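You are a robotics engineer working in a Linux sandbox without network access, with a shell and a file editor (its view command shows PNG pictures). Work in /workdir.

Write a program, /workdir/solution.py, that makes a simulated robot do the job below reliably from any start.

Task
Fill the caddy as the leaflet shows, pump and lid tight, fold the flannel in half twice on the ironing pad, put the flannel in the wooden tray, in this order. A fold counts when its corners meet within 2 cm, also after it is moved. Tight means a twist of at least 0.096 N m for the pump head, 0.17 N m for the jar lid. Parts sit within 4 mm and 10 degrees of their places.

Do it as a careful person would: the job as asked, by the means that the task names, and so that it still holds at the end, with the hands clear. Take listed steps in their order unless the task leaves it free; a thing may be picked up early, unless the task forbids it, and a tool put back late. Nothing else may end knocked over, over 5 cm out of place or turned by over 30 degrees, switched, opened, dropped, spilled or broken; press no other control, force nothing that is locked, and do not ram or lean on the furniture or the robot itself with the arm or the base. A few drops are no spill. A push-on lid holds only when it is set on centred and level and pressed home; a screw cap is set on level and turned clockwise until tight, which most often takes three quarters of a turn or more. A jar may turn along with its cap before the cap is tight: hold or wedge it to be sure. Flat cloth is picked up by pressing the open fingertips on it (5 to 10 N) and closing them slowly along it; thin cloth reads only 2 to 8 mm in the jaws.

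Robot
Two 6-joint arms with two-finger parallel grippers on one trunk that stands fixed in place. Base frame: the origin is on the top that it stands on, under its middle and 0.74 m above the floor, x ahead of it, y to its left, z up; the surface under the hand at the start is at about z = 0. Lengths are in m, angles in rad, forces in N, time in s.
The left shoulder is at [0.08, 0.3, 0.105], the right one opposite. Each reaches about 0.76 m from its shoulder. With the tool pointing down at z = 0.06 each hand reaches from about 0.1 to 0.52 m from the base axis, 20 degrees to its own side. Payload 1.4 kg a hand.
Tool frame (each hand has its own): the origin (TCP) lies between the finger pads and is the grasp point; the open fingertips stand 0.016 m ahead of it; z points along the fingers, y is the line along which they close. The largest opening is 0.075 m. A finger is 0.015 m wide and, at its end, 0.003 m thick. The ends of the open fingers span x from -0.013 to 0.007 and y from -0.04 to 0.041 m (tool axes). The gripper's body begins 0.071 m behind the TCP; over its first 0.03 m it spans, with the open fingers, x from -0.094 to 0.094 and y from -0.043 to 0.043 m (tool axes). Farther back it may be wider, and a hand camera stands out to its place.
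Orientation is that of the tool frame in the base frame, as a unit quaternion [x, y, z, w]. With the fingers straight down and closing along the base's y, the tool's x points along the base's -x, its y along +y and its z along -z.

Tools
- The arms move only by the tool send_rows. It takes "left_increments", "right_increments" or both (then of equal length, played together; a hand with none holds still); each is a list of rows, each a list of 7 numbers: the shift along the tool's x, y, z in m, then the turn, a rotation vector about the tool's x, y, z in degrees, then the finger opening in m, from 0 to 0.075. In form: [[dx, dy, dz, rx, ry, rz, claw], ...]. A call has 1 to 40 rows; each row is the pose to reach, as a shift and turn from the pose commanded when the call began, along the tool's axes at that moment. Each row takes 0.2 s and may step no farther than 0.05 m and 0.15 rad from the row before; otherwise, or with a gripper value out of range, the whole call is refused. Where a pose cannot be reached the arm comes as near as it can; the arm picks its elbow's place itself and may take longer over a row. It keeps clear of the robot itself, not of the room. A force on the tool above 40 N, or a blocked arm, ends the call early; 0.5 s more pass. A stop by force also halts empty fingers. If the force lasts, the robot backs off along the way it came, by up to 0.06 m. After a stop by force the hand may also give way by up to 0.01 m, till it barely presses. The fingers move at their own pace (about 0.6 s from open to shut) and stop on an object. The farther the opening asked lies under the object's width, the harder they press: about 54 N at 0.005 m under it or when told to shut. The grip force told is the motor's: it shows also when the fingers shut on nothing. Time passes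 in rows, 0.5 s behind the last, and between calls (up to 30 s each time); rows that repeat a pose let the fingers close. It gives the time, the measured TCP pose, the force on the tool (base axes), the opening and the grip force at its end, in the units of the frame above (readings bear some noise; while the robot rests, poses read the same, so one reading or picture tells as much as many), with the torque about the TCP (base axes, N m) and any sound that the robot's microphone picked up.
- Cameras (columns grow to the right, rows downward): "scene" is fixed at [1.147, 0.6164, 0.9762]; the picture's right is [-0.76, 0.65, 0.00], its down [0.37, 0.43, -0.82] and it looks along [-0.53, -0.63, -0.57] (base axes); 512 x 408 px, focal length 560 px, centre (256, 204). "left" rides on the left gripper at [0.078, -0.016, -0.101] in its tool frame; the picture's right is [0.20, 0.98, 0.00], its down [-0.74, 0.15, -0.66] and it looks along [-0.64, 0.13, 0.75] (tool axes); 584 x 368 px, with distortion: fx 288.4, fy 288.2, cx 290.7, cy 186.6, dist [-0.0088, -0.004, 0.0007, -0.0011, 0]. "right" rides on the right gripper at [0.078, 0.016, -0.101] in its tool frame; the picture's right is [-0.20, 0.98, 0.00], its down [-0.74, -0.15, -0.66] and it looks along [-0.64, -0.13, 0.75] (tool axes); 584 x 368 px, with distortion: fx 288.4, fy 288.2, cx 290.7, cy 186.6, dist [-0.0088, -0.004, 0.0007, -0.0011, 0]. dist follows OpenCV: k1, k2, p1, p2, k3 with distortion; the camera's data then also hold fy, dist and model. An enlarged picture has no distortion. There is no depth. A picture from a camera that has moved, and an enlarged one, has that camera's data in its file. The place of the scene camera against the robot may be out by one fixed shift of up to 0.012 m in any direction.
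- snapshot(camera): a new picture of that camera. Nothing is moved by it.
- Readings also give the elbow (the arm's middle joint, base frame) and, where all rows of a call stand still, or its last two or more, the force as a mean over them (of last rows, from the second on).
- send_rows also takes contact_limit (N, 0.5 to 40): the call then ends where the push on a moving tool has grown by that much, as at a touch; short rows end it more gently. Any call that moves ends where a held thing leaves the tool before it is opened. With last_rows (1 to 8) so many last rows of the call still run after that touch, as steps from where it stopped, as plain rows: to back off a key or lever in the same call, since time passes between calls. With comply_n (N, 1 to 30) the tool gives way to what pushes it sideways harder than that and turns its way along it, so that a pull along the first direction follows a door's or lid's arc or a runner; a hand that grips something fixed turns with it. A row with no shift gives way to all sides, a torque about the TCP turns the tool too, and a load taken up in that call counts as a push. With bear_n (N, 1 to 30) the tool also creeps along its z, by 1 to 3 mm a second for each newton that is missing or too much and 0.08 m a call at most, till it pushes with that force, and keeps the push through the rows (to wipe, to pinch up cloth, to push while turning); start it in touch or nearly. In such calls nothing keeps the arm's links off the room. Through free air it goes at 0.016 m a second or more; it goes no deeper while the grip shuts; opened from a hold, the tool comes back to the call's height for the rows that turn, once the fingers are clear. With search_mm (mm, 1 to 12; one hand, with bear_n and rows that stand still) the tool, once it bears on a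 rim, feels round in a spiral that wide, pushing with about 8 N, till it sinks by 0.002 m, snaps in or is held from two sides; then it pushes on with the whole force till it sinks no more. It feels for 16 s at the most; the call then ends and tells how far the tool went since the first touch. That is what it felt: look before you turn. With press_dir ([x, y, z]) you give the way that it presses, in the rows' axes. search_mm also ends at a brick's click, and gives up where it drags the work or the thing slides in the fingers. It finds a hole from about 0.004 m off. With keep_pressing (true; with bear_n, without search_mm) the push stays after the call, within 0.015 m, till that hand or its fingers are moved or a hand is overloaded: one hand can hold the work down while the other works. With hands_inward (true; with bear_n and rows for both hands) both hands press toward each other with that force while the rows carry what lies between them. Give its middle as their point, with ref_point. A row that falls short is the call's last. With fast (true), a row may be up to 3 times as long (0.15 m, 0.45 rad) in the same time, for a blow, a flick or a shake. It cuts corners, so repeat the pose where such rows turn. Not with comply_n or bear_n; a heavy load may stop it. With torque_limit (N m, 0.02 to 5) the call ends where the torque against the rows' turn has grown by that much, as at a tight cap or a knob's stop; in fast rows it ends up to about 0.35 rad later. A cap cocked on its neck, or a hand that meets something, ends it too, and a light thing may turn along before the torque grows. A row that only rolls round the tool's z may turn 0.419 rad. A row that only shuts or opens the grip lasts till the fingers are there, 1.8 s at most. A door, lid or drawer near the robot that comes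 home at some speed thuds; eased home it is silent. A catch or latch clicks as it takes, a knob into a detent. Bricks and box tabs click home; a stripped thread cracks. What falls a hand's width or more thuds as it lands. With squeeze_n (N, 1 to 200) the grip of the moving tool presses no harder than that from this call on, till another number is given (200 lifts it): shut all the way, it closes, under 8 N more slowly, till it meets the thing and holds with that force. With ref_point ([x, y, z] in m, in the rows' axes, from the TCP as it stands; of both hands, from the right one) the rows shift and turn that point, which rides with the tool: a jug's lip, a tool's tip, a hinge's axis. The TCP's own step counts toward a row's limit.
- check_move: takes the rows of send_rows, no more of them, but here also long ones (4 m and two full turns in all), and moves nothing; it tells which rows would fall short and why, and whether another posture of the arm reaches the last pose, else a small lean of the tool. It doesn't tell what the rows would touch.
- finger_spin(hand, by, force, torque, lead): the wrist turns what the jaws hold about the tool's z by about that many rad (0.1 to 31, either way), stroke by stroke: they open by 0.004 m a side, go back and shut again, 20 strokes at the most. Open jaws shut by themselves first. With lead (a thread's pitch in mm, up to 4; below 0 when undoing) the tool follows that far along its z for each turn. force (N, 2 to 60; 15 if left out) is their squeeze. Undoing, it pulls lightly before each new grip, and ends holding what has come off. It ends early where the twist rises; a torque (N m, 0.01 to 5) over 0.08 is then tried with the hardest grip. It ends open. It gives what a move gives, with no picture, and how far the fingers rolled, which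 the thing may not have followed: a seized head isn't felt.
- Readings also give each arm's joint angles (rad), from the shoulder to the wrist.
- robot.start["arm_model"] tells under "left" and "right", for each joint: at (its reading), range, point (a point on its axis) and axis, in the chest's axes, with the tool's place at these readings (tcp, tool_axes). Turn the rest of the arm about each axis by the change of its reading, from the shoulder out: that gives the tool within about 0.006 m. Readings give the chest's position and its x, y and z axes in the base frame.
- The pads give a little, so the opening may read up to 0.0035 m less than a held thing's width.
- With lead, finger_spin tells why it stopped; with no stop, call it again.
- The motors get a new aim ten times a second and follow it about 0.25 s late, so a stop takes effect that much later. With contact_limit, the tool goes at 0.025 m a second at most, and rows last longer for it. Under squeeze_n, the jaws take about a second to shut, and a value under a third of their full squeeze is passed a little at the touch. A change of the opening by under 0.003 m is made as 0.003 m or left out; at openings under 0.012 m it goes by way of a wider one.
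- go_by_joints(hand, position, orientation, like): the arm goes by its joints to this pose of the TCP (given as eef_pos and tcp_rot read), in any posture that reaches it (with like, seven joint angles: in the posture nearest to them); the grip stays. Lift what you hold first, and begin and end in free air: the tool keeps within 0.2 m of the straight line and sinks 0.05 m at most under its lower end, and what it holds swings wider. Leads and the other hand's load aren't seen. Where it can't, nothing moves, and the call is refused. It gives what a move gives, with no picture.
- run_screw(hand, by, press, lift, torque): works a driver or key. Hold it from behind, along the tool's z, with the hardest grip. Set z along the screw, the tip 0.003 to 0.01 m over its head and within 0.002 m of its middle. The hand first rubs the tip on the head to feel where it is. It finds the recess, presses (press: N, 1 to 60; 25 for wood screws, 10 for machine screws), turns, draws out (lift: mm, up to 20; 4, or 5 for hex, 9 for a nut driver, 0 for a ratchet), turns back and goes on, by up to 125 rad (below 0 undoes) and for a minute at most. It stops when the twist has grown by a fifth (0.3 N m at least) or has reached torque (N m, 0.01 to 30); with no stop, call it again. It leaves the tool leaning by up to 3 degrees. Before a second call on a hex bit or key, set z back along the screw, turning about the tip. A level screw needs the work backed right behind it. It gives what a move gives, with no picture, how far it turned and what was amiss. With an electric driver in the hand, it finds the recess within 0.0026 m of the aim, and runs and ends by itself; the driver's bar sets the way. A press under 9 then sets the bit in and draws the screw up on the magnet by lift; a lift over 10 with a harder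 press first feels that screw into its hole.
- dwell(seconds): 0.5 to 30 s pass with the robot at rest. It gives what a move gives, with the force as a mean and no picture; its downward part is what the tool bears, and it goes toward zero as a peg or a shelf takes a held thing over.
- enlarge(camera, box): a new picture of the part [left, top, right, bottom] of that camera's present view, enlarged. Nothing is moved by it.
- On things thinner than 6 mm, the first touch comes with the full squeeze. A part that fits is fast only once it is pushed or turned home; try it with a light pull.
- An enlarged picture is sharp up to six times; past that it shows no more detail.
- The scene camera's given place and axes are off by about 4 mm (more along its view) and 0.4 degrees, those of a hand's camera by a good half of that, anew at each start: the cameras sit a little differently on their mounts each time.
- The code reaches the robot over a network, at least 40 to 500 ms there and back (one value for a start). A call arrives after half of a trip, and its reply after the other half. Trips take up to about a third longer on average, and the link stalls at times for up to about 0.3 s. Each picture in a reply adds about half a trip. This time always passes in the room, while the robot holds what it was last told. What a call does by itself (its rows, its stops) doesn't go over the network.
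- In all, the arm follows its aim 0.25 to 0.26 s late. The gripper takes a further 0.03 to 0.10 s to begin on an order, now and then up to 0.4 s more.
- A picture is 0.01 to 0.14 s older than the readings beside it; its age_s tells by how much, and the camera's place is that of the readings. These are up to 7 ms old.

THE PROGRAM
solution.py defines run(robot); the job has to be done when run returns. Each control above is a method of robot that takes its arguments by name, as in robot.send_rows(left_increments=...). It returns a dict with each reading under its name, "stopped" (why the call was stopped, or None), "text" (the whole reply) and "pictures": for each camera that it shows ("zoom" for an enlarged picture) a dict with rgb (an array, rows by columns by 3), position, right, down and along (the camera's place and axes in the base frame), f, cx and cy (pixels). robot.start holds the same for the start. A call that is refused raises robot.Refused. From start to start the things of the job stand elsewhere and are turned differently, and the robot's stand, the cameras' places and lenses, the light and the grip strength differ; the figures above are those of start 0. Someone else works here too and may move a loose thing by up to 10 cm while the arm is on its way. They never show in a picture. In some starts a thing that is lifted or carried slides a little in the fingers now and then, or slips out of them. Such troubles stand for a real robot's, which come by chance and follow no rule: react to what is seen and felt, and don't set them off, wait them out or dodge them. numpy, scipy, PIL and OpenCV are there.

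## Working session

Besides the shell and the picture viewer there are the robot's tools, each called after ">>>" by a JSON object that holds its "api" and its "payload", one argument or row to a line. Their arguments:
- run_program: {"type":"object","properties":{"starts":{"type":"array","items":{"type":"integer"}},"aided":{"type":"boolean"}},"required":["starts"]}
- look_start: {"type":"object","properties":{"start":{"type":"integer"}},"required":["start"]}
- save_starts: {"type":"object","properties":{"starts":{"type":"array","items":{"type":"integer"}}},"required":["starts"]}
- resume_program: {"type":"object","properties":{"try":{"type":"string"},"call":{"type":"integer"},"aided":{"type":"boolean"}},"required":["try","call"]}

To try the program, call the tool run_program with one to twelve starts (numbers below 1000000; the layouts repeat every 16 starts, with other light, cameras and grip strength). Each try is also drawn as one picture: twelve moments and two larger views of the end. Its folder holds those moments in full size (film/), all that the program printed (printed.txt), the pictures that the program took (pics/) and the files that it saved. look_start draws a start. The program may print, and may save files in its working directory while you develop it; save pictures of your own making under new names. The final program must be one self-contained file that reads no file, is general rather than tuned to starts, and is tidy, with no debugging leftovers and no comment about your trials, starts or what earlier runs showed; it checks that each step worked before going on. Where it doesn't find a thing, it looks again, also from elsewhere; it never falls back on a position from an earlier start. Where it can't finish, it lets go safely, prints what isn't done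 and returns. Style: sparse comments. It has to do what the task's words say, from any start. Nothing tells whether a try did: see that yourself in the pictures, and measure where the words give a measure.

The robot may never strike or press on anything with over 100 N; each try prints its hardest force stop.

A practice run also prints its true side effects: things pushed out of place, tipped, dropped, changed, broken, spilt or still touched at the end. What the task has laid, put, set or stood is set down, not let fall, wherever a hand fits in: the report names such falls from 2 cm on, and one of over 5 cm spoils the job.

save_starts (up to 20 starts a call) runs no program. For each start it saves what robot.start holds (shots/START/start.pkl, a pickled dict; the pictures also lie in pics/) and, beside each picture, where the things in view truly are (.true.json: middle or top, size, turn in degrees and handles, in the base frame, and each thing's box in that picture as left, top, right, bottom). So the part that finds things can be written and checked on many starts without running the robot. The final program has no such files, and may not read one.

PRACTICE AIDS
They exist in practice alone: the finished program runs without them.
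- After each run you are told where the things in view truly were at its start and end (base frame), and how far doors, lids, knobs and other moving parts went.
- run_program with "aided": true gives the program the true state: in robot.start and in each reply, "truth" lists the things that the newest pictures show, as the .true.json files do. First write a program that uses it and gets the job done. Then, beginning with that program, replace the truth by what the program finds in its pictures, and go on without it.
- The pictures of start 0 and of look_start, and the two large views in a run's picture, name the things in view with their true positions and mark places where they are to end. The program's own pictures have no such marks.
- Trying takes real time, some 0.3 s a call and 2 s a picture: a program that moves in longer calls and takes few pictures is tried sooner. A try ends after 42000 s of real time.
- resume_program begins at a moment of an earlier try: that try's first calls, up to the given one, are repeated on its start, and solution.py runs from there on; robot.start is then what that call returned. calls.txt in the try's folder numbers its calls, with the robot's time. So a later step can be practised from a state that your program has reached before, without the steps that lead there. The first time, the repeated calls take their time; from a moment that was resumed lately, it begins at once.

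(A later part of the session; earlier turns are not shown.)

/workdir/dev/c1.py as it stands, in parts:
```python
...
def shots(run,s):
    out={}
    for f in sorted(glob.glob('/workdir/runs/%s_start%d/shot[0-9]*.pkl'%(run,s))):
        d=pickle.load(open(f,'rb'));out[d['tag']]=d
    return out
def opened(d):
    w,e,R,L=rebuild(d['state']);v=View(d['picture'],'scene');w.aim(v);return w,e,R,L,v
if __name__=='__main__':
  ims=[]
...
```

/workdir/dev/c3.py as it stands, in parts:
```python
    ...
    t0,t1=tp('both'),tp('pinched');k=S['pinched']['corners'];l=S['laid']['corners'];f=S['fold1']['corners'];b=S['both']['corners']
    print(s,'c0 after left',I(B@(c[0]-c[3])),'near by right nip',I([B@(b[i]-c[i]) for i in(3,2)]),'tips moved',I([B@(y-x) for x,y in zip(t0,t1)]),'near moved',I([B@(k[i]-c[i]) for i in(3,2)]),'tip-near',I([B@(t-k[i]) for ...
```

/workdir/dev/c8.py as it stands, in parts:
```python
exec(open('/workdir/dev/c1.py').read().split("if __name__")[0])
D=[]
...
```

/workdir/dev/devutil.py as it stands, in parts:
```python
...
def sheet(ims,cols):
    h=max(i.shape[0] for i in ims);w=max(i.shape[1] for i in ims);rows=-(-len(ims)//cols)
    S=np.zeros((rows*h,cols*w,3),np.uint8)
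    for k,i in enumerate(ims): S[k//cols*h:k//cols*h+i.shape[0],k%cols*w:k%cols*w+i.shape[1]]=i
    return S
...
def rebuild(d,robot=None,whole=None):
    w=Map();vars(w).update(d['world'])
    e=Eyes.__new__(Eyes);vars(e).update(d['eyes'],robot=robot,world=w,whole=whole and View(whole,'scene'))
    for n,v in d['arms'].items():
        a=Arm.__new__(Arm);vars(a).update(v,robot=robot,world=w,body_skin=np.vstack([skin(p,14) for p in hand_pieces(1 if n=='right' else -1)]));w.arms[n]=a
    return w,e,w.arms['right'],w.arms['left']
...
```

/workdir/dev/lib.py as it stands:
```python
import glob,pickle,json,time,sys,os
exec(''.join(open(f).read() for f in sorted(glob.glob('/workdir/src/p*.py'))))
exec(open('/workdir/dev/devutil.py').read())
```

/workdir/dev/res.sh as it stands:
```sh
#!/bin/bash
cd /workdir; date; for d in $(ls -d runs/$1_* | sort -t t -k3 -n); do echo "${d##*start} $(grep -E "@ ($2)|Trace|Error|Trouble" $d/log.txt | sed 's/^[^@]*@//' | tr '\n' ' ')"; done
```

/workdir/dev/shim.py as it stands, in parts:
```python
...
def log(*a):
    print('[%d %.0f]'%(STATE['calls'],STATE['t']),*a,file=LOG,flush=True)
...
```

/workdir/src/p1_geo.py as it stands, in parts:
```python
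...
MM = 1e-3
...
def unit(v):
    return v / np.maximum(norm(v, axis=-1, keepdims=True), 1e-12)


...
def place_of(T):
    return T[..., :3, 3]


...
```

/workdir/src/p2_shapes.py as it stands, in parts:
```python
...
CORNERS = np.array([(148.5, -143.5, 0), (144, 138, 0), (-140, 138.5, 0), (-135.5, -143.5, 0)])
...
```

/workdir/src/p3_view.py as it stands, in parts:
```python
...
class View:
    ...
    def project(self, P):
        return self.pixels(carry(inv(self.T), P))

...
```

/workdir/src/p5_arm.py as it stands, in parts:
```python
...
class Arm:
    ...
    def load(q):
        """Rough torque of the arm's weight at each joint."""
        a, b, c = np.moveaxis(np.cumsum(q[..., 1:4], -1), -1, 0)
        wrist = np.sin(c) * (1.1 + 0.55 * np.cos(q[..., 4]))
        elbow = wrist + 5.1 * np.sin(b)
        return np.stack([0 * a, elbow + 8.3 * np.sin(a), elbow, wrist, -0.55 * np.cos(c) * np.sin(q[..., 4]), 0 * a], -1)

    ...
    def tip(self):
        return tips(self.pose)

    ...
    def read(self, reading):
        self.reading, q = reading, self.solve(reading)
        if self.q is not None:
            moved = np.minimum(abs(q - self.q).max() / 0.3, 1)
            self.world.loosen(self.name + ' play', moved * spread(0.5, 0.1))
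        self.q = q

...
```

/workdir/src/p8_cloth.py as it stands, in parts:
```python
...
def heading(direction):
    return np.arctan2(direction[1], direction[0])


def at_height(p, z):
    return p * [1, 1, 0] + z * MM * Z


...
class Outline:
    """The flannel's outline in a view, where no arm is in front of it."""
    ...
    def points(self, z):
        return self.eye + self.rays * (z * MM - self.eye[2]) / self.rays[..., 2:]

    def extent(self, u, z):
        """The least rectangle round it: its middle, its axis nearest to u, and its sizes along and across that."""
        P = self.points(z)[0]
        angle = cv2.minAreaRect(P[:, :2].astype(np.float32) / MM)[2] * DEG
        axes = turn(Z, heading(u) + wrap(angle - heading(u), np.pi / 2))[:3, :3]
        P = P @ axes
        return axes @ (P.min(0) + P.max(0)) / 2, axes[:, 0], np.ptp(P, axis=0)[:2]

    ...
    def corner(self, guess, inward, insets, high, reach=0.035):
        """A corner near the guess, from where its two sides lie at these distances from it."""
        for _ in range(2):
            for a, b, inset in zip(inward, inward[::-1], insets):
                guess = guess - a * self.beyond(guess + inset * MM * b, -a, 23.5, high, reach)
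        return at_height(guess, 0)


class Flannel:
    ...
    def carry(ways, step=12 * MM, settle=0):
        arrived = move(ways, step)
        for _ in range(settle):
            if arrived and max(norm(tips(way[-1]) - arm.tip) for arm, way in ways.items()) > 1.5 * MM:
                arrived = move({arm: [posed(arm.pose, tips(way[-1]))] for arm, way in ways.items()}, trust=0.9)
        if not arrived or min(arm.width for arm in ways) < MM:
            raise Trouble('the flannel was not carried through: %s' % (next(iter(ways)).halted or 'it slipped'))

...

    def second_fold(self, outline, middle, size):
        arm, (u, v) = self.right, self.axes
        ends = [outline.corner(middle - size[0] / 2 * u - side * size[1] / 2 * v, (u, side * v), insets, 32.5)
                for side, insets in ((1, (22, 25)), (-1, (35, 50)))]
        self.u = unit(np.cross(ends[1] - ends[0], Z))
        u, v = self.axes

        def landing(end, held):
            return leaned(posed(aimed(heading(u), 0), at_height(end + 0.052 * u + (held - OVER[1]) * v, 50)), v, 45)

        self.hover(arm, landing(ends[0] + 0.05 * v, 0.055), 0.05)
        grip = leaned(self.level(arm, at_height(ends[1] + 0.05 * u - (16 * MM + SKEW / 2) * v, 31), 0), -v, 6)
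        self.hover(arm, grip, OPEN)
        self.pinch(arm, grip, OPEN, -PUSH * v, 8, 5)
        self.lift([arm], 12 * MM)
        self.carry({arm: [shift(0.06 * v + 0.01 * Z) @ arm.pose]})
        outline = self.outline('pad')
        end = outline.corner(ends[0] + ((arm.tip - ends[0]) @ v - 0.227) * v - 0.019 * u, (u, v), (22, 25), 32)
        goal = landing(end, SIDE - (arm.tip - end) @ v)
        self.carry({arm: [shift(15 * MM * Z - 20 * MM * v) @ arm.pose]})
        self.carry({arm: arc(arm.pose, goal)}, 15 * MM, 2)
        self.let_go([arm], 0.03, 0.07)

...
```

View /workdir/dev/v.png

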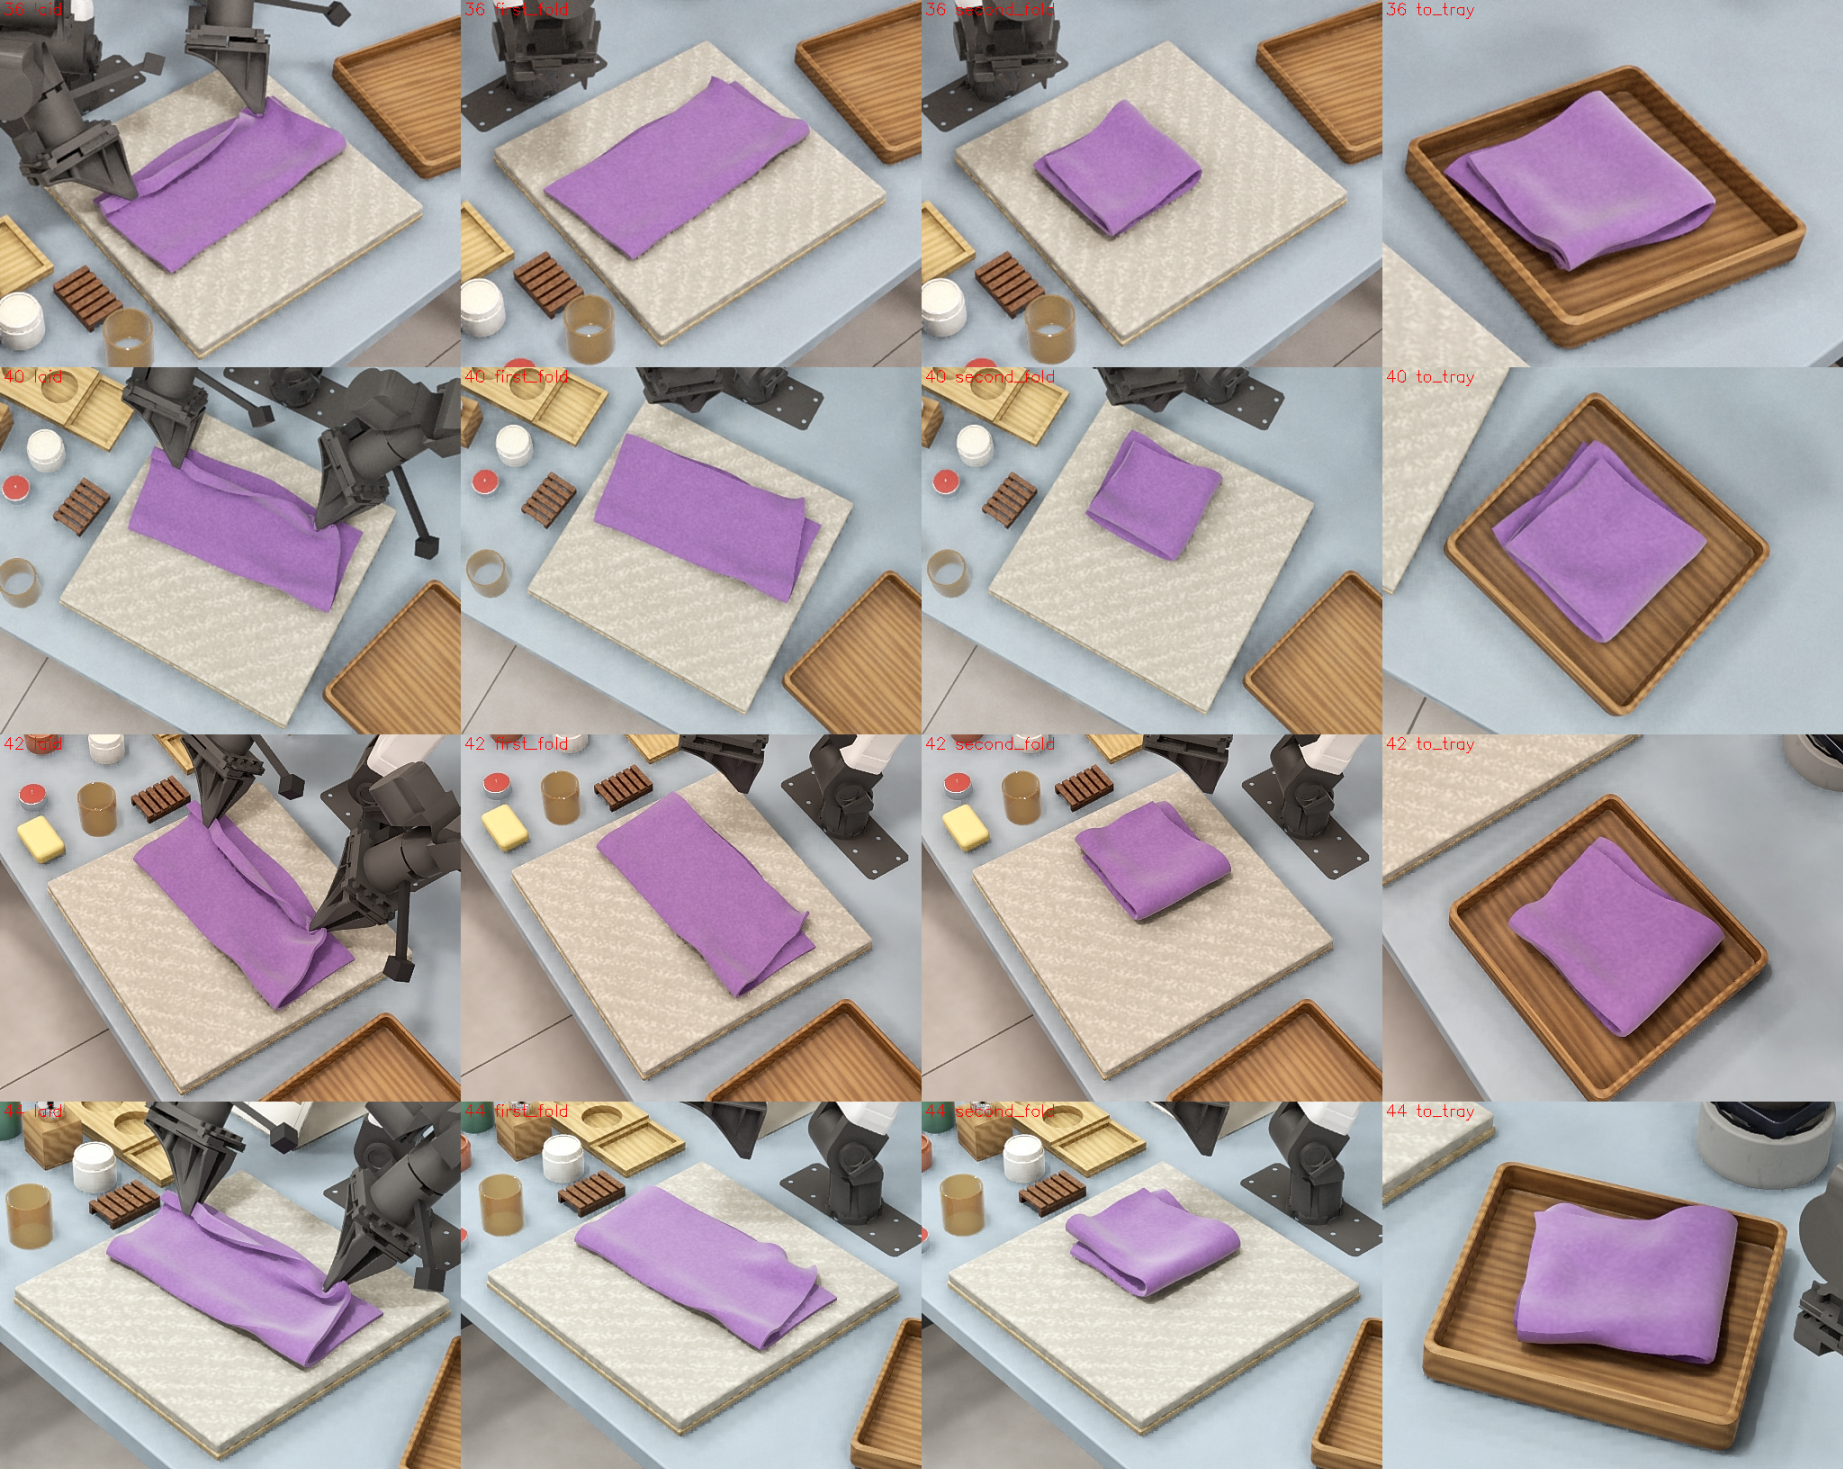

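```bash
cd /workdir; dev/res.sh 027 'V|F1|SEC|TO_|TRAY' | cut -c1-260; grep -E 'corner|send_rows|#' runs/028_start40/log.txt | sed -n 8,60p | cut -c1-250
```

```text
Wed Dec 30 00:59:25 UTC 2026
0 
1 
2 
3 
4 
5 
6 
7 
8 
9 [68 110] Traceback (most recent call last): 
10 
11 
[13 19]    send_rows 11 {} r p[ 258.7 -367.5   89.2] F[0.6 0.5 1. ] M[-0.02  0.01 -0.01] w49.9 g0  
[15 19] look#4 cpu 0.3  cad9 fla10 pad10 bot3 res9 tea7 jar6 soa8 blo9 sha6 pum5 fin10 || cad9 fla10 pad10 tra9 res10 tea6 jar7 soa8 blo9 sha8 pum8 ERR bottle[8 2 0] jar[9 3 0] holder[ 9  3 -1] tealight[7 2 0] shade[ 9  3 -1] dish[9 3 0] rest[8 3 0] 
[16 22]    send_rows 13 {} r p[ 459.9 -350.9   82.8] F[ 3.3 -1.4  1.2] M[0.06 0.04 0.05] w57.0 g0  
[18 22] look#5 cpu 0.2  cad9 fla10 pad10 lea10 dis6 res9 hol4 tea7 soa8 sha5 fin10 || cad9 fla10 pad10 tra9 tea7 jar6 blo9 sha10 pum7 ERR bottle[7 2 0] jar[9 3 0] holder[ 8  3 -1] tealight[7 2 0] shade[ 9  3 -1] dish[9 3 0] rest[8 3 0] soap[8 2 0] li
[19 28]    send_rows 25 {} l p[ 253.7 -158.8   95.9] F[-0.3  3.2 -1.3] M[ 0.02  0.01 -0.01] w49.9 g0  
[21 28] look#6 cpu 2.6  fla10 pad9 lea10 lid3 dis8 res7 hol5 tea5 soa5 sha5 fin10 || cad9 fla10 pad10 tra9 tea7 jar6 blo9 sha10 pum7 ERR bottle[7 1 0] jar[7 2 0] holder[ 7  2 -1] tealight[6 2 0] shade[ 7  2 -1] dish[8 2 0] rest[7 2 0] soap[7 1 0] lid
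[22 35]    send_rows 18 {} l p[ 450.8 -139.1   95.2] F[-2.3  2.  -1.2] M[ 0.01 -0.05 -0.01] w66.9 g0  
[24 35] look#7 cpu 0.2  fla8 pad7 lid5 dis6 res7 hol7 soa4 sha4 fin10 || cad9 fla10 pad10 tra10 tea6 jar6 blo9 sha10 pum7 ERR bottle[6 1 0] jar[7 2 0] holder[ 7  2 -1] tealight[6 2 0] shade[ 7  2 -1] dish[7 2 0] rest[7 2 0] soap[7 1 0] lid[8 2 0] cad
[25 38]    send_rows 7 {} l p[ 452.  -138.2   57.8] F[-7.2  7.9 -2.6] M[-0.07 -0.03  0.04] w66.9 g0  
[26 38]    send_rows 1 {} l p[ 452.5 -139.1   57. ] F[-1.  -0.6  1.2] M[ 0.02  0.01 -0.02] w66.9 g0  
[27 39]    send_rows 1 {} l p[ 452.4 -138.8   53.8] F[ 0.8 -0.6  0.9] M[ 0.03  0.03 -0.01] w66.9 g0  
[28 41]    send_rows 8 {'bear_n': 6, 'press_dir': [0.56, -0.0, 0.83], 'squeeze_n': 40} l p[ 451.8 -139.7   51.4] F[-1.2  2.1  3.8] M[-0.08  0.12 -0.08] w66.9 g0  
[29 44]    send_rows 9 {'bear_n': 6, 'press_dir': [0.57, -0.0, 0.82], 'squeeze_n': 40} l p[ 436.6 -166.4   51.8] F[-2.8  4.6  5.8] M[ 0.01  0.16 -0.01] w5.3 g45  
[30 46]    send_rows 7 {} r p[ 461.1 -351.    50.4] F[-2.5  0.4 -0.3] M[ 0.01 -0.03 -0.01] w57.0 g0  
[31 46]    send_rows 1 {} r p[ 461.6 -351.7   47.5] F[ 1.4 -0.5 -0.4] M[0.02 0.   0.01] w57.0 g0  
[32 47]    send_rows 1 {} r p[ 461.4 -351.5   47.3] F[-0.2  0.1 -0.2] M[ 0.02  0.01 -0.01] w57.0 g0  
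[33 49]    send_rows 8 {'bear_n': 6, 'press_dir': [-0.02, 0.09, 1.0], 'squeeze_n': 40} r p[ 461.3 -351.2   39.6] F[ 2.3 -1.3  5.5] M[-0.02  0.18  0.01] w57.0 g0  
[34 52]    send_rows 8 {'bear_n': 6, 'press_dir': [-0.02, 0.09, 1.0], 'squeeze_n': 40} r p[ 441.8 -352.    39.9] F[1.6 0.1 7.1] M[-0.06  0.03 -0.01] w4.4 g36  
[35 53]    send_rows 2 {} l p[ 436.7 -166.2   53. ] F[-2.5  3.9  1.4] M[ 0.01 -0.02  0.02] w5.3 g36 r p[ 435.5 -349.5   42. ] F[-6.9  0.4 -1.3] M[ 0.06 -0.11  0.03] w4.4 g37  
[36 54]    send_rows 4 {} l p[ 455.9 -158.9   53.3] F[ 0.8 -3.4  2.9] M[-0.01  0.02  0.04] w5.3 g36 r p[ 460.1 -352.2   50.2] F[-3.7  1.7 -0.6] M[ 0.02 -0.06  0.06] w4.4 g37  
[37 55]    send_rows 2 {} l p[ 467.2 -152.5   60.2] F[-7.9  6.6 -1.7] M[-0.11  0.03  0.01] w5.3 g36 r p[ 464.8 -351.5   53.3] F[-2.4  1.2 -0.4] M[-0.05 -0.03  0.02] w4.4 g36  
[38 55] # held [[479,-393,37],[471,-150,35],[223,-121,25],[230,-400,25]]
[38 55] corner [236,-408,0] from guess [-3,0]
[38 55] corner [229,-119,0] from guess [2,-11]
[39 56]    send_rows 3 {} l p[ 452.1 -152.2   68.6] F[ 4.8 -4.8  1. ] M[-0.03  0.07 -0.08] w5.3 g36 r p[ 448.1 -349.4   64.5] F[ 5.2 -0.3  0.3] M[-0.04 -0.06 -0.07] w4.4 g37  
[40 61]    send_rows 19 {} l p[ 241.9 -183.8   73.1] F[ 1.5 -6.7 -0.5] M[-0.09  0.08  0.04] w5.1 g33 r p[ 256.1 -371.3   47. ] F[1.8 1.8 1.4] M[ 0.    0.15 -0.04] w4.4 g35  
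[41 62]    send_rows 1 {} l p[ 242.3 -183.    70.8] F[ 0.4 -3.4  0.1] M[-0.04  0.1   0.08] w5.1 g34 r p[ 256.4 -372.1   46.1] F[-0.6  4.7 -1.3] M[ 0.03  0.22 -0.06] w4.4 g36  
[42 62]    send_rows 1 {} l p[ 243.6 -181.9   71.7] F[ 0.7 -5.9  1.3] M[0.   0.03 0.07] w5.1 g35 r p[ 258.  -371.8   48. ] F[-1.9  3.3 -1. ] M[-0.02  0.1   0.05] w4.4 g36  
[43 62] # laid [[273,-415,47],[256,-177,44],[223,-121,25],[230,-400,25]]
[44 64]    send_rows 3 {} l p[ 242.6 -176.    67.2] F[ 0.5 -0.9  0.8] M[-0.01  0.05  0.02] w29.9 g0 r p[ 260.9 -375.6   49.9] F[ 1.1 -0.1 -0.1] M[0.01 0.03 0.01] w30.4 g0  
[45 66]    send_rows 7 {} r p[ 241.6 -377.5  118.8] F[ 0.1 -0.4 -1.3] M[-0.01 -0.03 -0.01] w30.4 g0  
[46 68]    send_rows 7 {} l p[ 228.7 -156.3  130. ] F[-0.4  0.7 -1.3] M[ 0.    0.01 -0.01] w29.9 g0  
[47 73]    send_rows 25 {} l p[253.  300.8 149.8] F[ 1.2 -0.5 -1.3] M[ 0.04 -0.02 -0.01] w29.9 g0  
[48 76]    send_rows 11 {} r p[ 189.  -339.8  138.9] F[ 0.2 -1.9 -0.6] M[ 0.04 -0.02  0.04] w30.4 g0  
[50 76] look#8 cpu 0.3  cad9 pad10 lea10 dis7 res8 hol6 tea8 jar7 soa8 sha10 || cad9 pad8 tra8 lea9 bot8 lid8 dis6 res9 hol7 tea6 jar9 soa8 blo8 sha9 pum7 ERR bottle[6 1 0] jar[7 2 0] holder[ 7  2 -1] tealight[6 2 0] shade[ 7  2 -1] dish[7 2 0] rest[
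[52 76] # first_fold [[233,-419,25],[203,-159,37],[224,-120,25],[230,-400,25]]
[52 76] corner [240,-414,0] from guess [10,3]
[52 76] corner [212,-122,0] from guess [8,2]
[53 80]    send_rows 13 {} r p[ 275.  -326.9  102.8] F[0.3 0.7 1.5] M[-0.03  0.06 -0.01] w50.4 g0  
[55 80] look#9 cpu 0.2  pad10 tra8 res10 sha4 fin10 || cad10 pad10 tra9 res9 tea6 jar7 soa8 blo9 sha8 pum8 ERR bottle[6 1 0] jar[7 2 0] holder[ 7  2 -1] tealight[6 2 0] shade[ 7  2 -1] dish[7 2 0] rest[7 2 0] soap[7 1 0] lid[8 2 0] caddy[7 2 0] block
[56 83]    send_rows 14 {} r p[ 257.5 -148.1   91. ] F[-1.3 -1.9 -0.2] M[0.01 0.01 0.03] w75.0 g0  
[58 83] look#10 cpu 0.2  pad8 tra10 res9 soa5 sha7 fin10 || cad9 pad10 tra9 res10 tea6 jar7 soa7 blo9 sha8 pum7 ERR bottle[6 1 0] jar[7 2 0] holder[ 7  2 -1] tealight[6 2 0] shade[ 7  2 -1] dish[7 2 0] rest[7 2 0] soap[7 1 0] lid[8 2 0] caddy[7 2 0] 
[59 86]    send_rows 7 {} r p[ 259.8 -145.1   58.2] F[0.4 0.2 1.3] M[-0.01  0.06  0.02] w75.0 g0  
[60 86]    send_rows 1 {} r p[ 258.3 -146.5   55. ] F[-0.1  0.1  0.1] M[-0.05  0.05  0.01] w75.0 g0  
[61 87]    send_rows 1 {} r p[ 258.1 -146.    54.6] F[ 0.2  0.1 -0.3] M[-0.01  0.04  0.03] w75.0 g0  
[62 89]    send_rows 8 {'bear_n': 8, 'press_dir': [-0.05, 0.1, 0.99], 'squeeze_n': 40} r p[ 258.4 -145.1   44. ] F[2.2 0.1 7.5] M[0.17 0.06 0.01] w75.0 g0  
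[63 92]    send_rows 10 {'bear_n': 8, 'press_dir': [-0.05, 0.1, 0.99], 'squeeze_n': 40} r p[ 264.1 -169.5   44.1] F[ 1.2  3.5 11.3] M[-0.01 -0.06 -0.04] w8.7 g28  
[64 93]    send_rows 1 {} r p[ 265.7 -171.7   47.4] F[3.  3.4 4.1] M[0.12 0.02 0.  ] w6.0 g48  
[65 94]    send_rows 6 {} r p[ 256.4 -126.5   52.7] F[-0.7 -2.5 -0.4] M[ 0.06 -0.01  0.03] w6.2 g36  
[66 94] # held [[204,-362,31],[206,-123,72],[242,-107,43],[210,-361,25]]
[66 94] corner [214,-360,0] from guess [-1,-7]
[67 96]    send_rows 3 {} r p[ 259.6 -141.6   65.5] F[0.4 0.9 0.5] M[ 0.07 -0.05 -0.04] w6.2 g36  
[68 100]    send_rows 17 {} r p[ 257.3 -330.5   62.8] F[-0.1  1.8  0. ] M[-0.17  0.05 -0.07] w6.2 g35  
```

```bash
cd /workdir; cat dev/c1.py | head -30; cat > dev/c9.py <<'E'
exec(open('/workdir/dev/c1.py').read().split("if __name__")[0])
import re
run=sys.argv[1]
def I(x): return str((np.array(x)*1000).round().astype(int).tolist()).replace(' ','')
for d in sorted(glob.glob('runs/%s_start*'%run)):
    S=[pickle.load(open(f,'rb')) for f in sorted(glob.glob(d+'/shot*.pkl'))];T={}
    for s in S: T.setdefault(s['tag'],[]).append(s)
    if 'first_fold' not in T: continue
    f=T['flat'][0];w,e,R,L=rebuild(f['state']);off=(carry(w['flannel'],CORNERS*MM).mean(0)-f['corners'].mean(0))*[1,1,0]
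    c=T['held'][0]['corners'];u=unit(np.cross(c[2]-c[3],Z));B=np.array([u,np.cross(Z,u)]);out=[d[-2:]]
    w,e,R,L=rebuild(T['held'][0]['state']);out+=['held: tip-near',I(B@(R.tip-off-c[3])),I(B@(L.tip-off-c[2]))]
    m=[np.array(eval(x))*MM-off for x in re.findall(r'corner (\S+) from',open(d+'/log.txt').read())]
    out+=['meas',I(B@(m[0]-c[3])),I(B@(m[1]-c[2]))]
    w,e,R,L=rebuild(T['laid'][0]['state']);c1=T['first_fold'][0]['corners']
    out+=['laid tip-near',I(B@(R.tip-off-c[3])),I(B@(L.tip-off-c[2])),'z',I([R.tip[2],L.tip[2]]),'top-tip',I(B@(c1[0]-R.tip+off)),I(B@(c1[1]-L.tip+off)),'near moved',I(B@(c1[3]-c[3])),I(B@(c1[2]-c[2])),'z1',I(c1[1,2])]
    print(*out)
E
python dev/c9.py 028; python dev/c9.py 027
```

```text
exec(open('/workdir/dev/lib.py').read())
import sys
END=np.array([-1,0,16])*MM
def shots(run,s):
    out={}
    for f in sorted(glob.glob('/workdir/runs/%s_start%d/shot[0-9]*.pkl'%(run,s))):
        d=pickle.load(open(f,'rb'));out[d['tag']]=d
    return out
def opened(d):
    w,e,R,L=rebuild(d['state']);v=View(d['picture'],'scene');w.aim(v);return w,e,R,L,v
if __name__=='__main__':
  ims=[]
  for s in eval(sys.argv[2]+','):
    S=shots(sys.argv[1],s)
    for tag in sys.argv[3].split(','):
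        w,e,R,L,v=opened(S[tag]);a=L if sys.argv[4]=='L' else R
        c=v.project(carry(a.pose,END[None]))[0];k=3;M=np.array([[k,0,200-k*c[0]],[0,k,230-k*c[1]]],float)
        im=cv2.warpAffine((255*(v.rgb[:,:,::-1]/255.)**.6).astype(np.uint8),M,(400,340),flags=cv2.INTER_CUBIC)
        for p in a.pieces(own=True)[:-1]:
            cv2.polylines(im,[cv2.convexHull((v.project(p)@M[:,:2].T+M[:,2]).astype(np.int32))],True,(0,255,255),1)
        for q in v.project(S[tag]['corners'])@M[:,:2].T+M[:,2]: cv2.circle(im,tuple(q.astype(int)),3,(0,0,255),-1)
        cv2.putText(im,'%d %s'%(s,tag),(3,16),0,.6,(0,0,255),1);ims.append(im)
  cv2.imwrite('/workdir/dev/v.png',sheet(ims,4))
33 held: tip-near [240,41] [248,-32] meas [1,1] [2,-14] laid tip-near [42,10] [36,-68] z [42,43] top-tip [-32,-40] [-52,22] near moved [0,0] [1,1] z1 36
36 held: tip-near [240,40] [247,-33] meas [-1,2] [-5,0] laid tip-near [38,28] [25,-48] z [41,42] top-tip [-37,-42] [-39,20] near moved [0,0] [0,1] z1 42
37 held: tip-near [235,37] [247,-36] meas [-4,1] [-5,-10] laid tip-near [39,13] [25,-64] z [41,42] top-tip [-32,-37] [-41,21] near moved [0,0] [0,0] z1 38
38 held: tip-near [240,35] [247,-39] meas [2,-11] [-2,0] laid tip-near [42,20] [31,-54] z [42,41] top-tip [-39,-40] [-41,20] near moved [0,0] [1,0] z1 42
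39 held: tip-near [238,39] [247,-35] meas [-2,1] [-4,-16] laid tip-near [37,8] [26,-67] z [42,42] top-tip [-31,-40] [-45,16] near moved [0,-1] [1,1] z1 42
40 held: tip-near [238,36] [248,-35] meas [-3,-12] [-3,-2] laid tip-near [36,20] [29,-57] z [41,44] top-tip [-33,-39] [-50,19] near moved [0,0] [1,1] z1 37
41 held: tip-near [239,40] [247,-35] meas [-3,1] [-3,-8] laid tip-near [35,13] [26,-63] z [41,41] top-tip [-32,-39] [-49,21] near moved [0,0] [0,2] z1 34
42 held: tip-near [237,35] [247,-37] meas [-3,2] [-4,-12] laid tip-near [37,20] [25,-56] z [42,42] top-tip [-34,-39] [-43,20] near moved [-1,0] [1,1] z1 41
43 held: tip-near [242,38] [248,-35] meas [0,1] [-4,-3] laid tip-near [38,16] [25,-60] z [41,41] top-tip [-36,-41] [-42,12] near moved [0,0] [1,1] z1 46
44 held: tip-near [239,37] [248,-37] meas [0,-8] [-2,0] laid tip-near [40,22] [30,-54] z [41,42] top-tip [-34,-40] [-46,8] near moved [0,0] [1,2] z1 34
46 held: tip-near [237,36] [249,-37] meas [-2,-8] [-1,1] laid tip-near [39,22] [28,-54] z [42,42] top-tip [-34,-43] [-45,19] near moved [0,-1] [0,0] z1 40
47 held: tip-near [238,39] [248,-34] meas [-2,2] [-1,-1] laid tip-near [38,17] [29,-61] z [42,43] top-tip [-33,-42] [-51,14] near moved [0,0] [2,0] z1 37
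```

```bash
cd /workdir; grep -A30 '> to_tray' runs/028_start38/log.txt | grep -v look | cut -c1-200 | head -26; for s in 33 36 40 41 44; do grep -A14 '> to_tray' runs/028_start$s/log.txt | grep -E 'bear_n' -A1| tail -2 | cut -c1-200; done
```

```text
[73 148] > to_tray [271,-320,30] [179,174]
[73 148] corner [179,-405,0] from guess [0,0]
[74 155]    send_rows 10 {} r p[ 214.8 -401.5   95.5] F[2.  0.1 0.6] M[-0.03  0.06 -0.04] w70.2 g0  
[77 161]    send_rows 7 {} r p[ 216.8 -403.    62.8] F[0.  0.5 2. ] M[0.01 0.01 0.02] w70.2 g0  
[78 162]    send_rows 1 {} r p[ 216.2 -402.5   60.8] F[-1.6 -0.8  0.4] M[ 0.03 -0.04 -0.01] w70.2 g0  
[79 165]    send_rows 8 {'bear_n': 8, 'press_dir': [0.04, -0.35, 0.93], 'squeeze_n': 40} r p[ 217.2 -403.4   48.9] F[ 1.6 -2.9  8.2] M[-0.16  0.06  0.09] w69.8 g0  
[80 168]    send_rows 10 {'bear_n': 8, 'press_dir': [0.04, -0.35, 0.93], 'squeeze_n': 40} r p[ 216.4 -368.8   37.7] F[-0.7 -2.7  7.9] M[ 0.02 -0.15 -0.05] w3.1 g38  
[81 170]    send_rows 2 {} r p[ 218.  -349.8   48.1] F[ 1.1  1.7 13.8] M[-0.25 -0.06  0.05] w69.0 g0  
[82 172]    send_rows 2 {} r p[ 216.6 -359.7   54.4] F[ 0.3 -0.2 -1.1] M[ 0.05 -0.02 -0.05] w69.8 g0  
[83 174]    send_rows 8 {} r p[ 217.9 -404.6   60.8] F[-3.2  1.1 -2. ] M[-0.01 -0.08  0.03] w69.8 g0  
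[84 176]    send_rows 1 {} r p[ 215.7 -405.8   60.8] F[ 2.7 -1.9  0.3] M[0.09 0.02 0.06] w69.8 g0  
[85 177]    send_rows 1 {} r p[ 216.1 -403.4   59.7] F[ 1.3 -0.9  1. ] M[0.   0.04 0.07] w69.8 g0  
[86 179]    send_rows 8 {'bear_n': 9, 'press_dir': [0.04, -0.35, 0.93], 'squeeze_n': 40} r p[ 216.6 -404.9   48.5] F[ 2.5 -0.5  7.6] M[-0.15  0.14  0.01] w69.8 g0  
[87 184]    send_rows 10 {'bear_n': 9, 'press_dir': [0.04, -0.34, 0.94], 'squeeze_n': 40} r p[ 217.7 -364.8   41.9] F[ 1.5 -3.2 10. ] M[ 0.1  -0.08 -0.05] w2.3 g36  
[88 186]    send_rows 2 {} r p[ 218.  -348.7   48.4] F[ 0.5  2.8 11.1] M[-0.14 -0.11  0.05] w69.4 g0  
[89 187]    send_rows 2 {} r p[ 218.7 -361.7   54.8] F[ 0.2  1.1 -1.7] M[-0.01 -0.04 -0.08] w69.8 g0  
[90 189]    send_rows 7 {} r p[ 216.3 -404.4   62.6] F[-1.2  1.4 -0.5] M[ 0.01  0.   -0.04] w69.8 g0  
[91 191]    send_rows 1 {} r p[ 214.7 -403.8   60.9] F[ 0.4  0.3 -0.4] M[-0.02  0.01  0.  ] w69.8 g0  
[92 192]    send_rows 1 {} r p[ 217.2 -404.3   60.1] F[ 0.4  0.5 -1.3] M[-0.05  0.01  0.  ] w69.8 g0  
[93 194]    send_rows 8 {'bear_n': 11, 'press_dir': [0.04, -0.35, 0.93], 'squeeze_n': 40} r p[ 217.6 -405.1   48.1] F[ 1.9 -2.  11.1] M[-0.24  0.1   0.04] w69.8 g0  
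[94 198]    send_rows 10 {'bear_n': 11, 'press_dir': [0.04, -0.35, 0.94], 'squeeze_n': 40} r p[ 219.1 -372.8   33.8] F[ 0.6 -1.9  8.2] M[0.03 0.08 0.06] w0.0 g34  
[95 200]    send_rows 2 {} r p[ 220.3 -346.8   48.5] F[ 2.8  0.9 15.2] M[-0.18  0.01  0.11] w69.4 g0  
[96 201]    send_rows 2 {} r p[ 216.2 -357.9   50.9] F[ 1.1 -0.1 -1.3] M[ 0.06  0.06 -0.02] w70.2 g0  
[96 201] Traceback (most recent call last):
  File "solution.py", line 1841, in run
    try: globals().get('experiment',_run)(Spy(robot))
[85 136]    send_rows 10 {'bear_n': 8, 'press_dir': [0.1, -0.35, 0.93], 'squeeze_n': 40} r p[ 265.9 -383.5   41.9] F[ 1.4 -4.6  9. ] M[ 0.05  0.03 -0.01] w14.4 g32  
[85 136] @ nip r [0,21] w14.4
[85 147]    send_rows 10 {'bear_n': 8, 'press_dir': [-0.02, -0.42, 0.91], 'squeeze_n': 40} r p[ 276.1 -307.8   47.4] F[ 0.3 -3.   9.3] M[-0.02  0.   -0.03] w12.7 g34  
[85 147] @ nip r [4,32] w12.7
[84 120]    send_rows 10 {'bear_n': 8, 'press_dir': [-0.01, -0.45, 0.89], 'squeeze_n': 40} r p[ 249.  -310.1   46.4] F[ 0.6 -4.   9.4] M[ 0.03 -0.14 -0.05] w15.4 g34  
[84 120] @ nip r [2,33] w15.4
[84 149]    send_rows 10 {'bear_n': 8, 'press_dir': [-0.04, -0.4, 0.92], 'squeeze_n': 40} r p[ 265.9 -388.6   44.3] F[ 1.9 -3.4  9. ] M[ 0.01 -0.07 -0.09] w10.8 g34  
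[84 149] @ nip r [-1,30] w10.8
[82 129]    send_rows 10 {'bear_n': 8, 'press_dir': [-0.03, -0.44, 0.9], 'squeeze_n': 40} r p[ 250.5 -368.2   48.9] F[ 1.  -4.  10.2] M[ 0.03 -0.03  0.03] w14.6 g34  
[82 129] @ nip r [2,31] w14.6
```

```bash
cd /workdir; cat > dev/c10.py <<'E'
exec(open('/workdir/dev/c1.py').read().split("if __name__")[0])
import re
run=sys.argv[1];ims=[]
def I(x): return str((np.array(x)*1000).round().astype(int).tolist()).replace(' ','')
for d in sorted(glob.glob('runs/%s_start*'%run)):
    S=shots(run,int(d.split('start')[1]))
    if 'second_fold' not in S: continue
    f=S['flat'];w,e,R,L=rebuild(f['state']);off=(carry(w['flannel'],CORNERS*MM).mean(0)-f['corners'].mean(0))*[1,1,0]
    c=S['first_fold']['corners'];u=unit(np.cross(c[2]-c[3],Z));B=np.array([u,np.cross(Z,u)])
    w,e,R,L,v=opened(S['second_fold']);o=Outline(v);m,uu,size=o.extent(u,30);c=S['second_fold']['corners'];vv=np.cross(Z,uu)
    g=m-size[0]/2*uu-size[1]/2*vv;k=o.corner(g,(uu,vv),(40,40),45)
    print(d[-2:],'size',I(size),'turn %.0f'%np.degrees(heading(uu)-heading(u)),'rect corner',I(B@(g-off-c.mean(0))),'corner',I(B@(k-off-c.mean(0))),'cam',I(place_of(v.T)),'z',I(c[:,2]))
    im=v.rgb[:,:,::-1].copy()
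    for p in v.project(o.points(30)[0][::5]): cv2.circle(im,tuple(p.astype(int)),1,(0,255,0),-1)
    for p in v.project(c+off): cv2.circle(im,tuple(p.astype(int)),2,(0,0,255),-1)
    cv2.circle(im,tuple(v.project(at_height(k,30)[None])[0].astype(int)),3,(255,0,0),-1)
    x,y=v.project(m[None])[0].astype(int);im=np.pad(im,((150,150),(150,150),(0,0)))[y+20:y+280,x:x+300];cv2.putText(im,d[-2:],(3,16),0,.6,(0,0,255),1);ims.append(im)
cv2.imwrite('dev/v.png',sheet(ims,4))
E
cat dev/lib.py | head; python dev/c10.py 028
```

```text
import glob,pickle,json,time,sys,os
exec(''.join(open(f).read() for f in sorted(glob.glob('/workdir/src/p*.py'))))
exec(open('/workdir/dev/devutil.py').read())
33 size [149,150] turn 5 rect corner [-7,-11] corner [3,-4] cam [623,-1067,1272] z [25,32,50,25]
36 size [160,155] turn 1 rect corner [-23,-9] corner [6,-5] cam [890,-803,920] z [29,33,50,25]
37 size [160,155] turn 5 rect corner [-16,-13] corner [3,-6] cam [1013,-788,805] z [25,30,44,25]
38 size [179,174] turn -3 rect corner [-43,-32] corner [-43,-32] cam [967,466,708] z [25,28,48,25]
39 size [166,173] turn 7 rect corner [-22,-20] corner [4,-9] cam [990,-979,701] z [25,27,42,25]
40 size [152,147] turn -1 rect corner [-14,-10] corner [-4,-6] cam [728,-137,1213] z [30,35,49,25]
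41 size [150,158] turn 5 rect corner [-9,-15] corner [3,-10] cam [947,-959,1209] z [25,25,42,25]
42 size [156,159] turn -1 rect corner [-22,-25] corner [-5,-8] cam [721,277,1043] z [25,26,46,25]
43 size [148,153] turn 5 rect corner [-7,-12] corner [3,-8] cam [690,-780,1034] z [25,28,44,25]
44 size [167,182] turn 1 rect corner [-26,-45] corner [-7,-12] cam [1305,861,1260] z [25,35,48,25]
46 size [166,168] turn 1 rect corner [-32,-29] corner [2,-9] cam [940,486,753] z [25,34,55,25]
47 size [153,164] turn 4 rect corner [-11,-14] corner [-1,-3] cam [732,-1141,768] z [25,33,51,25]
```

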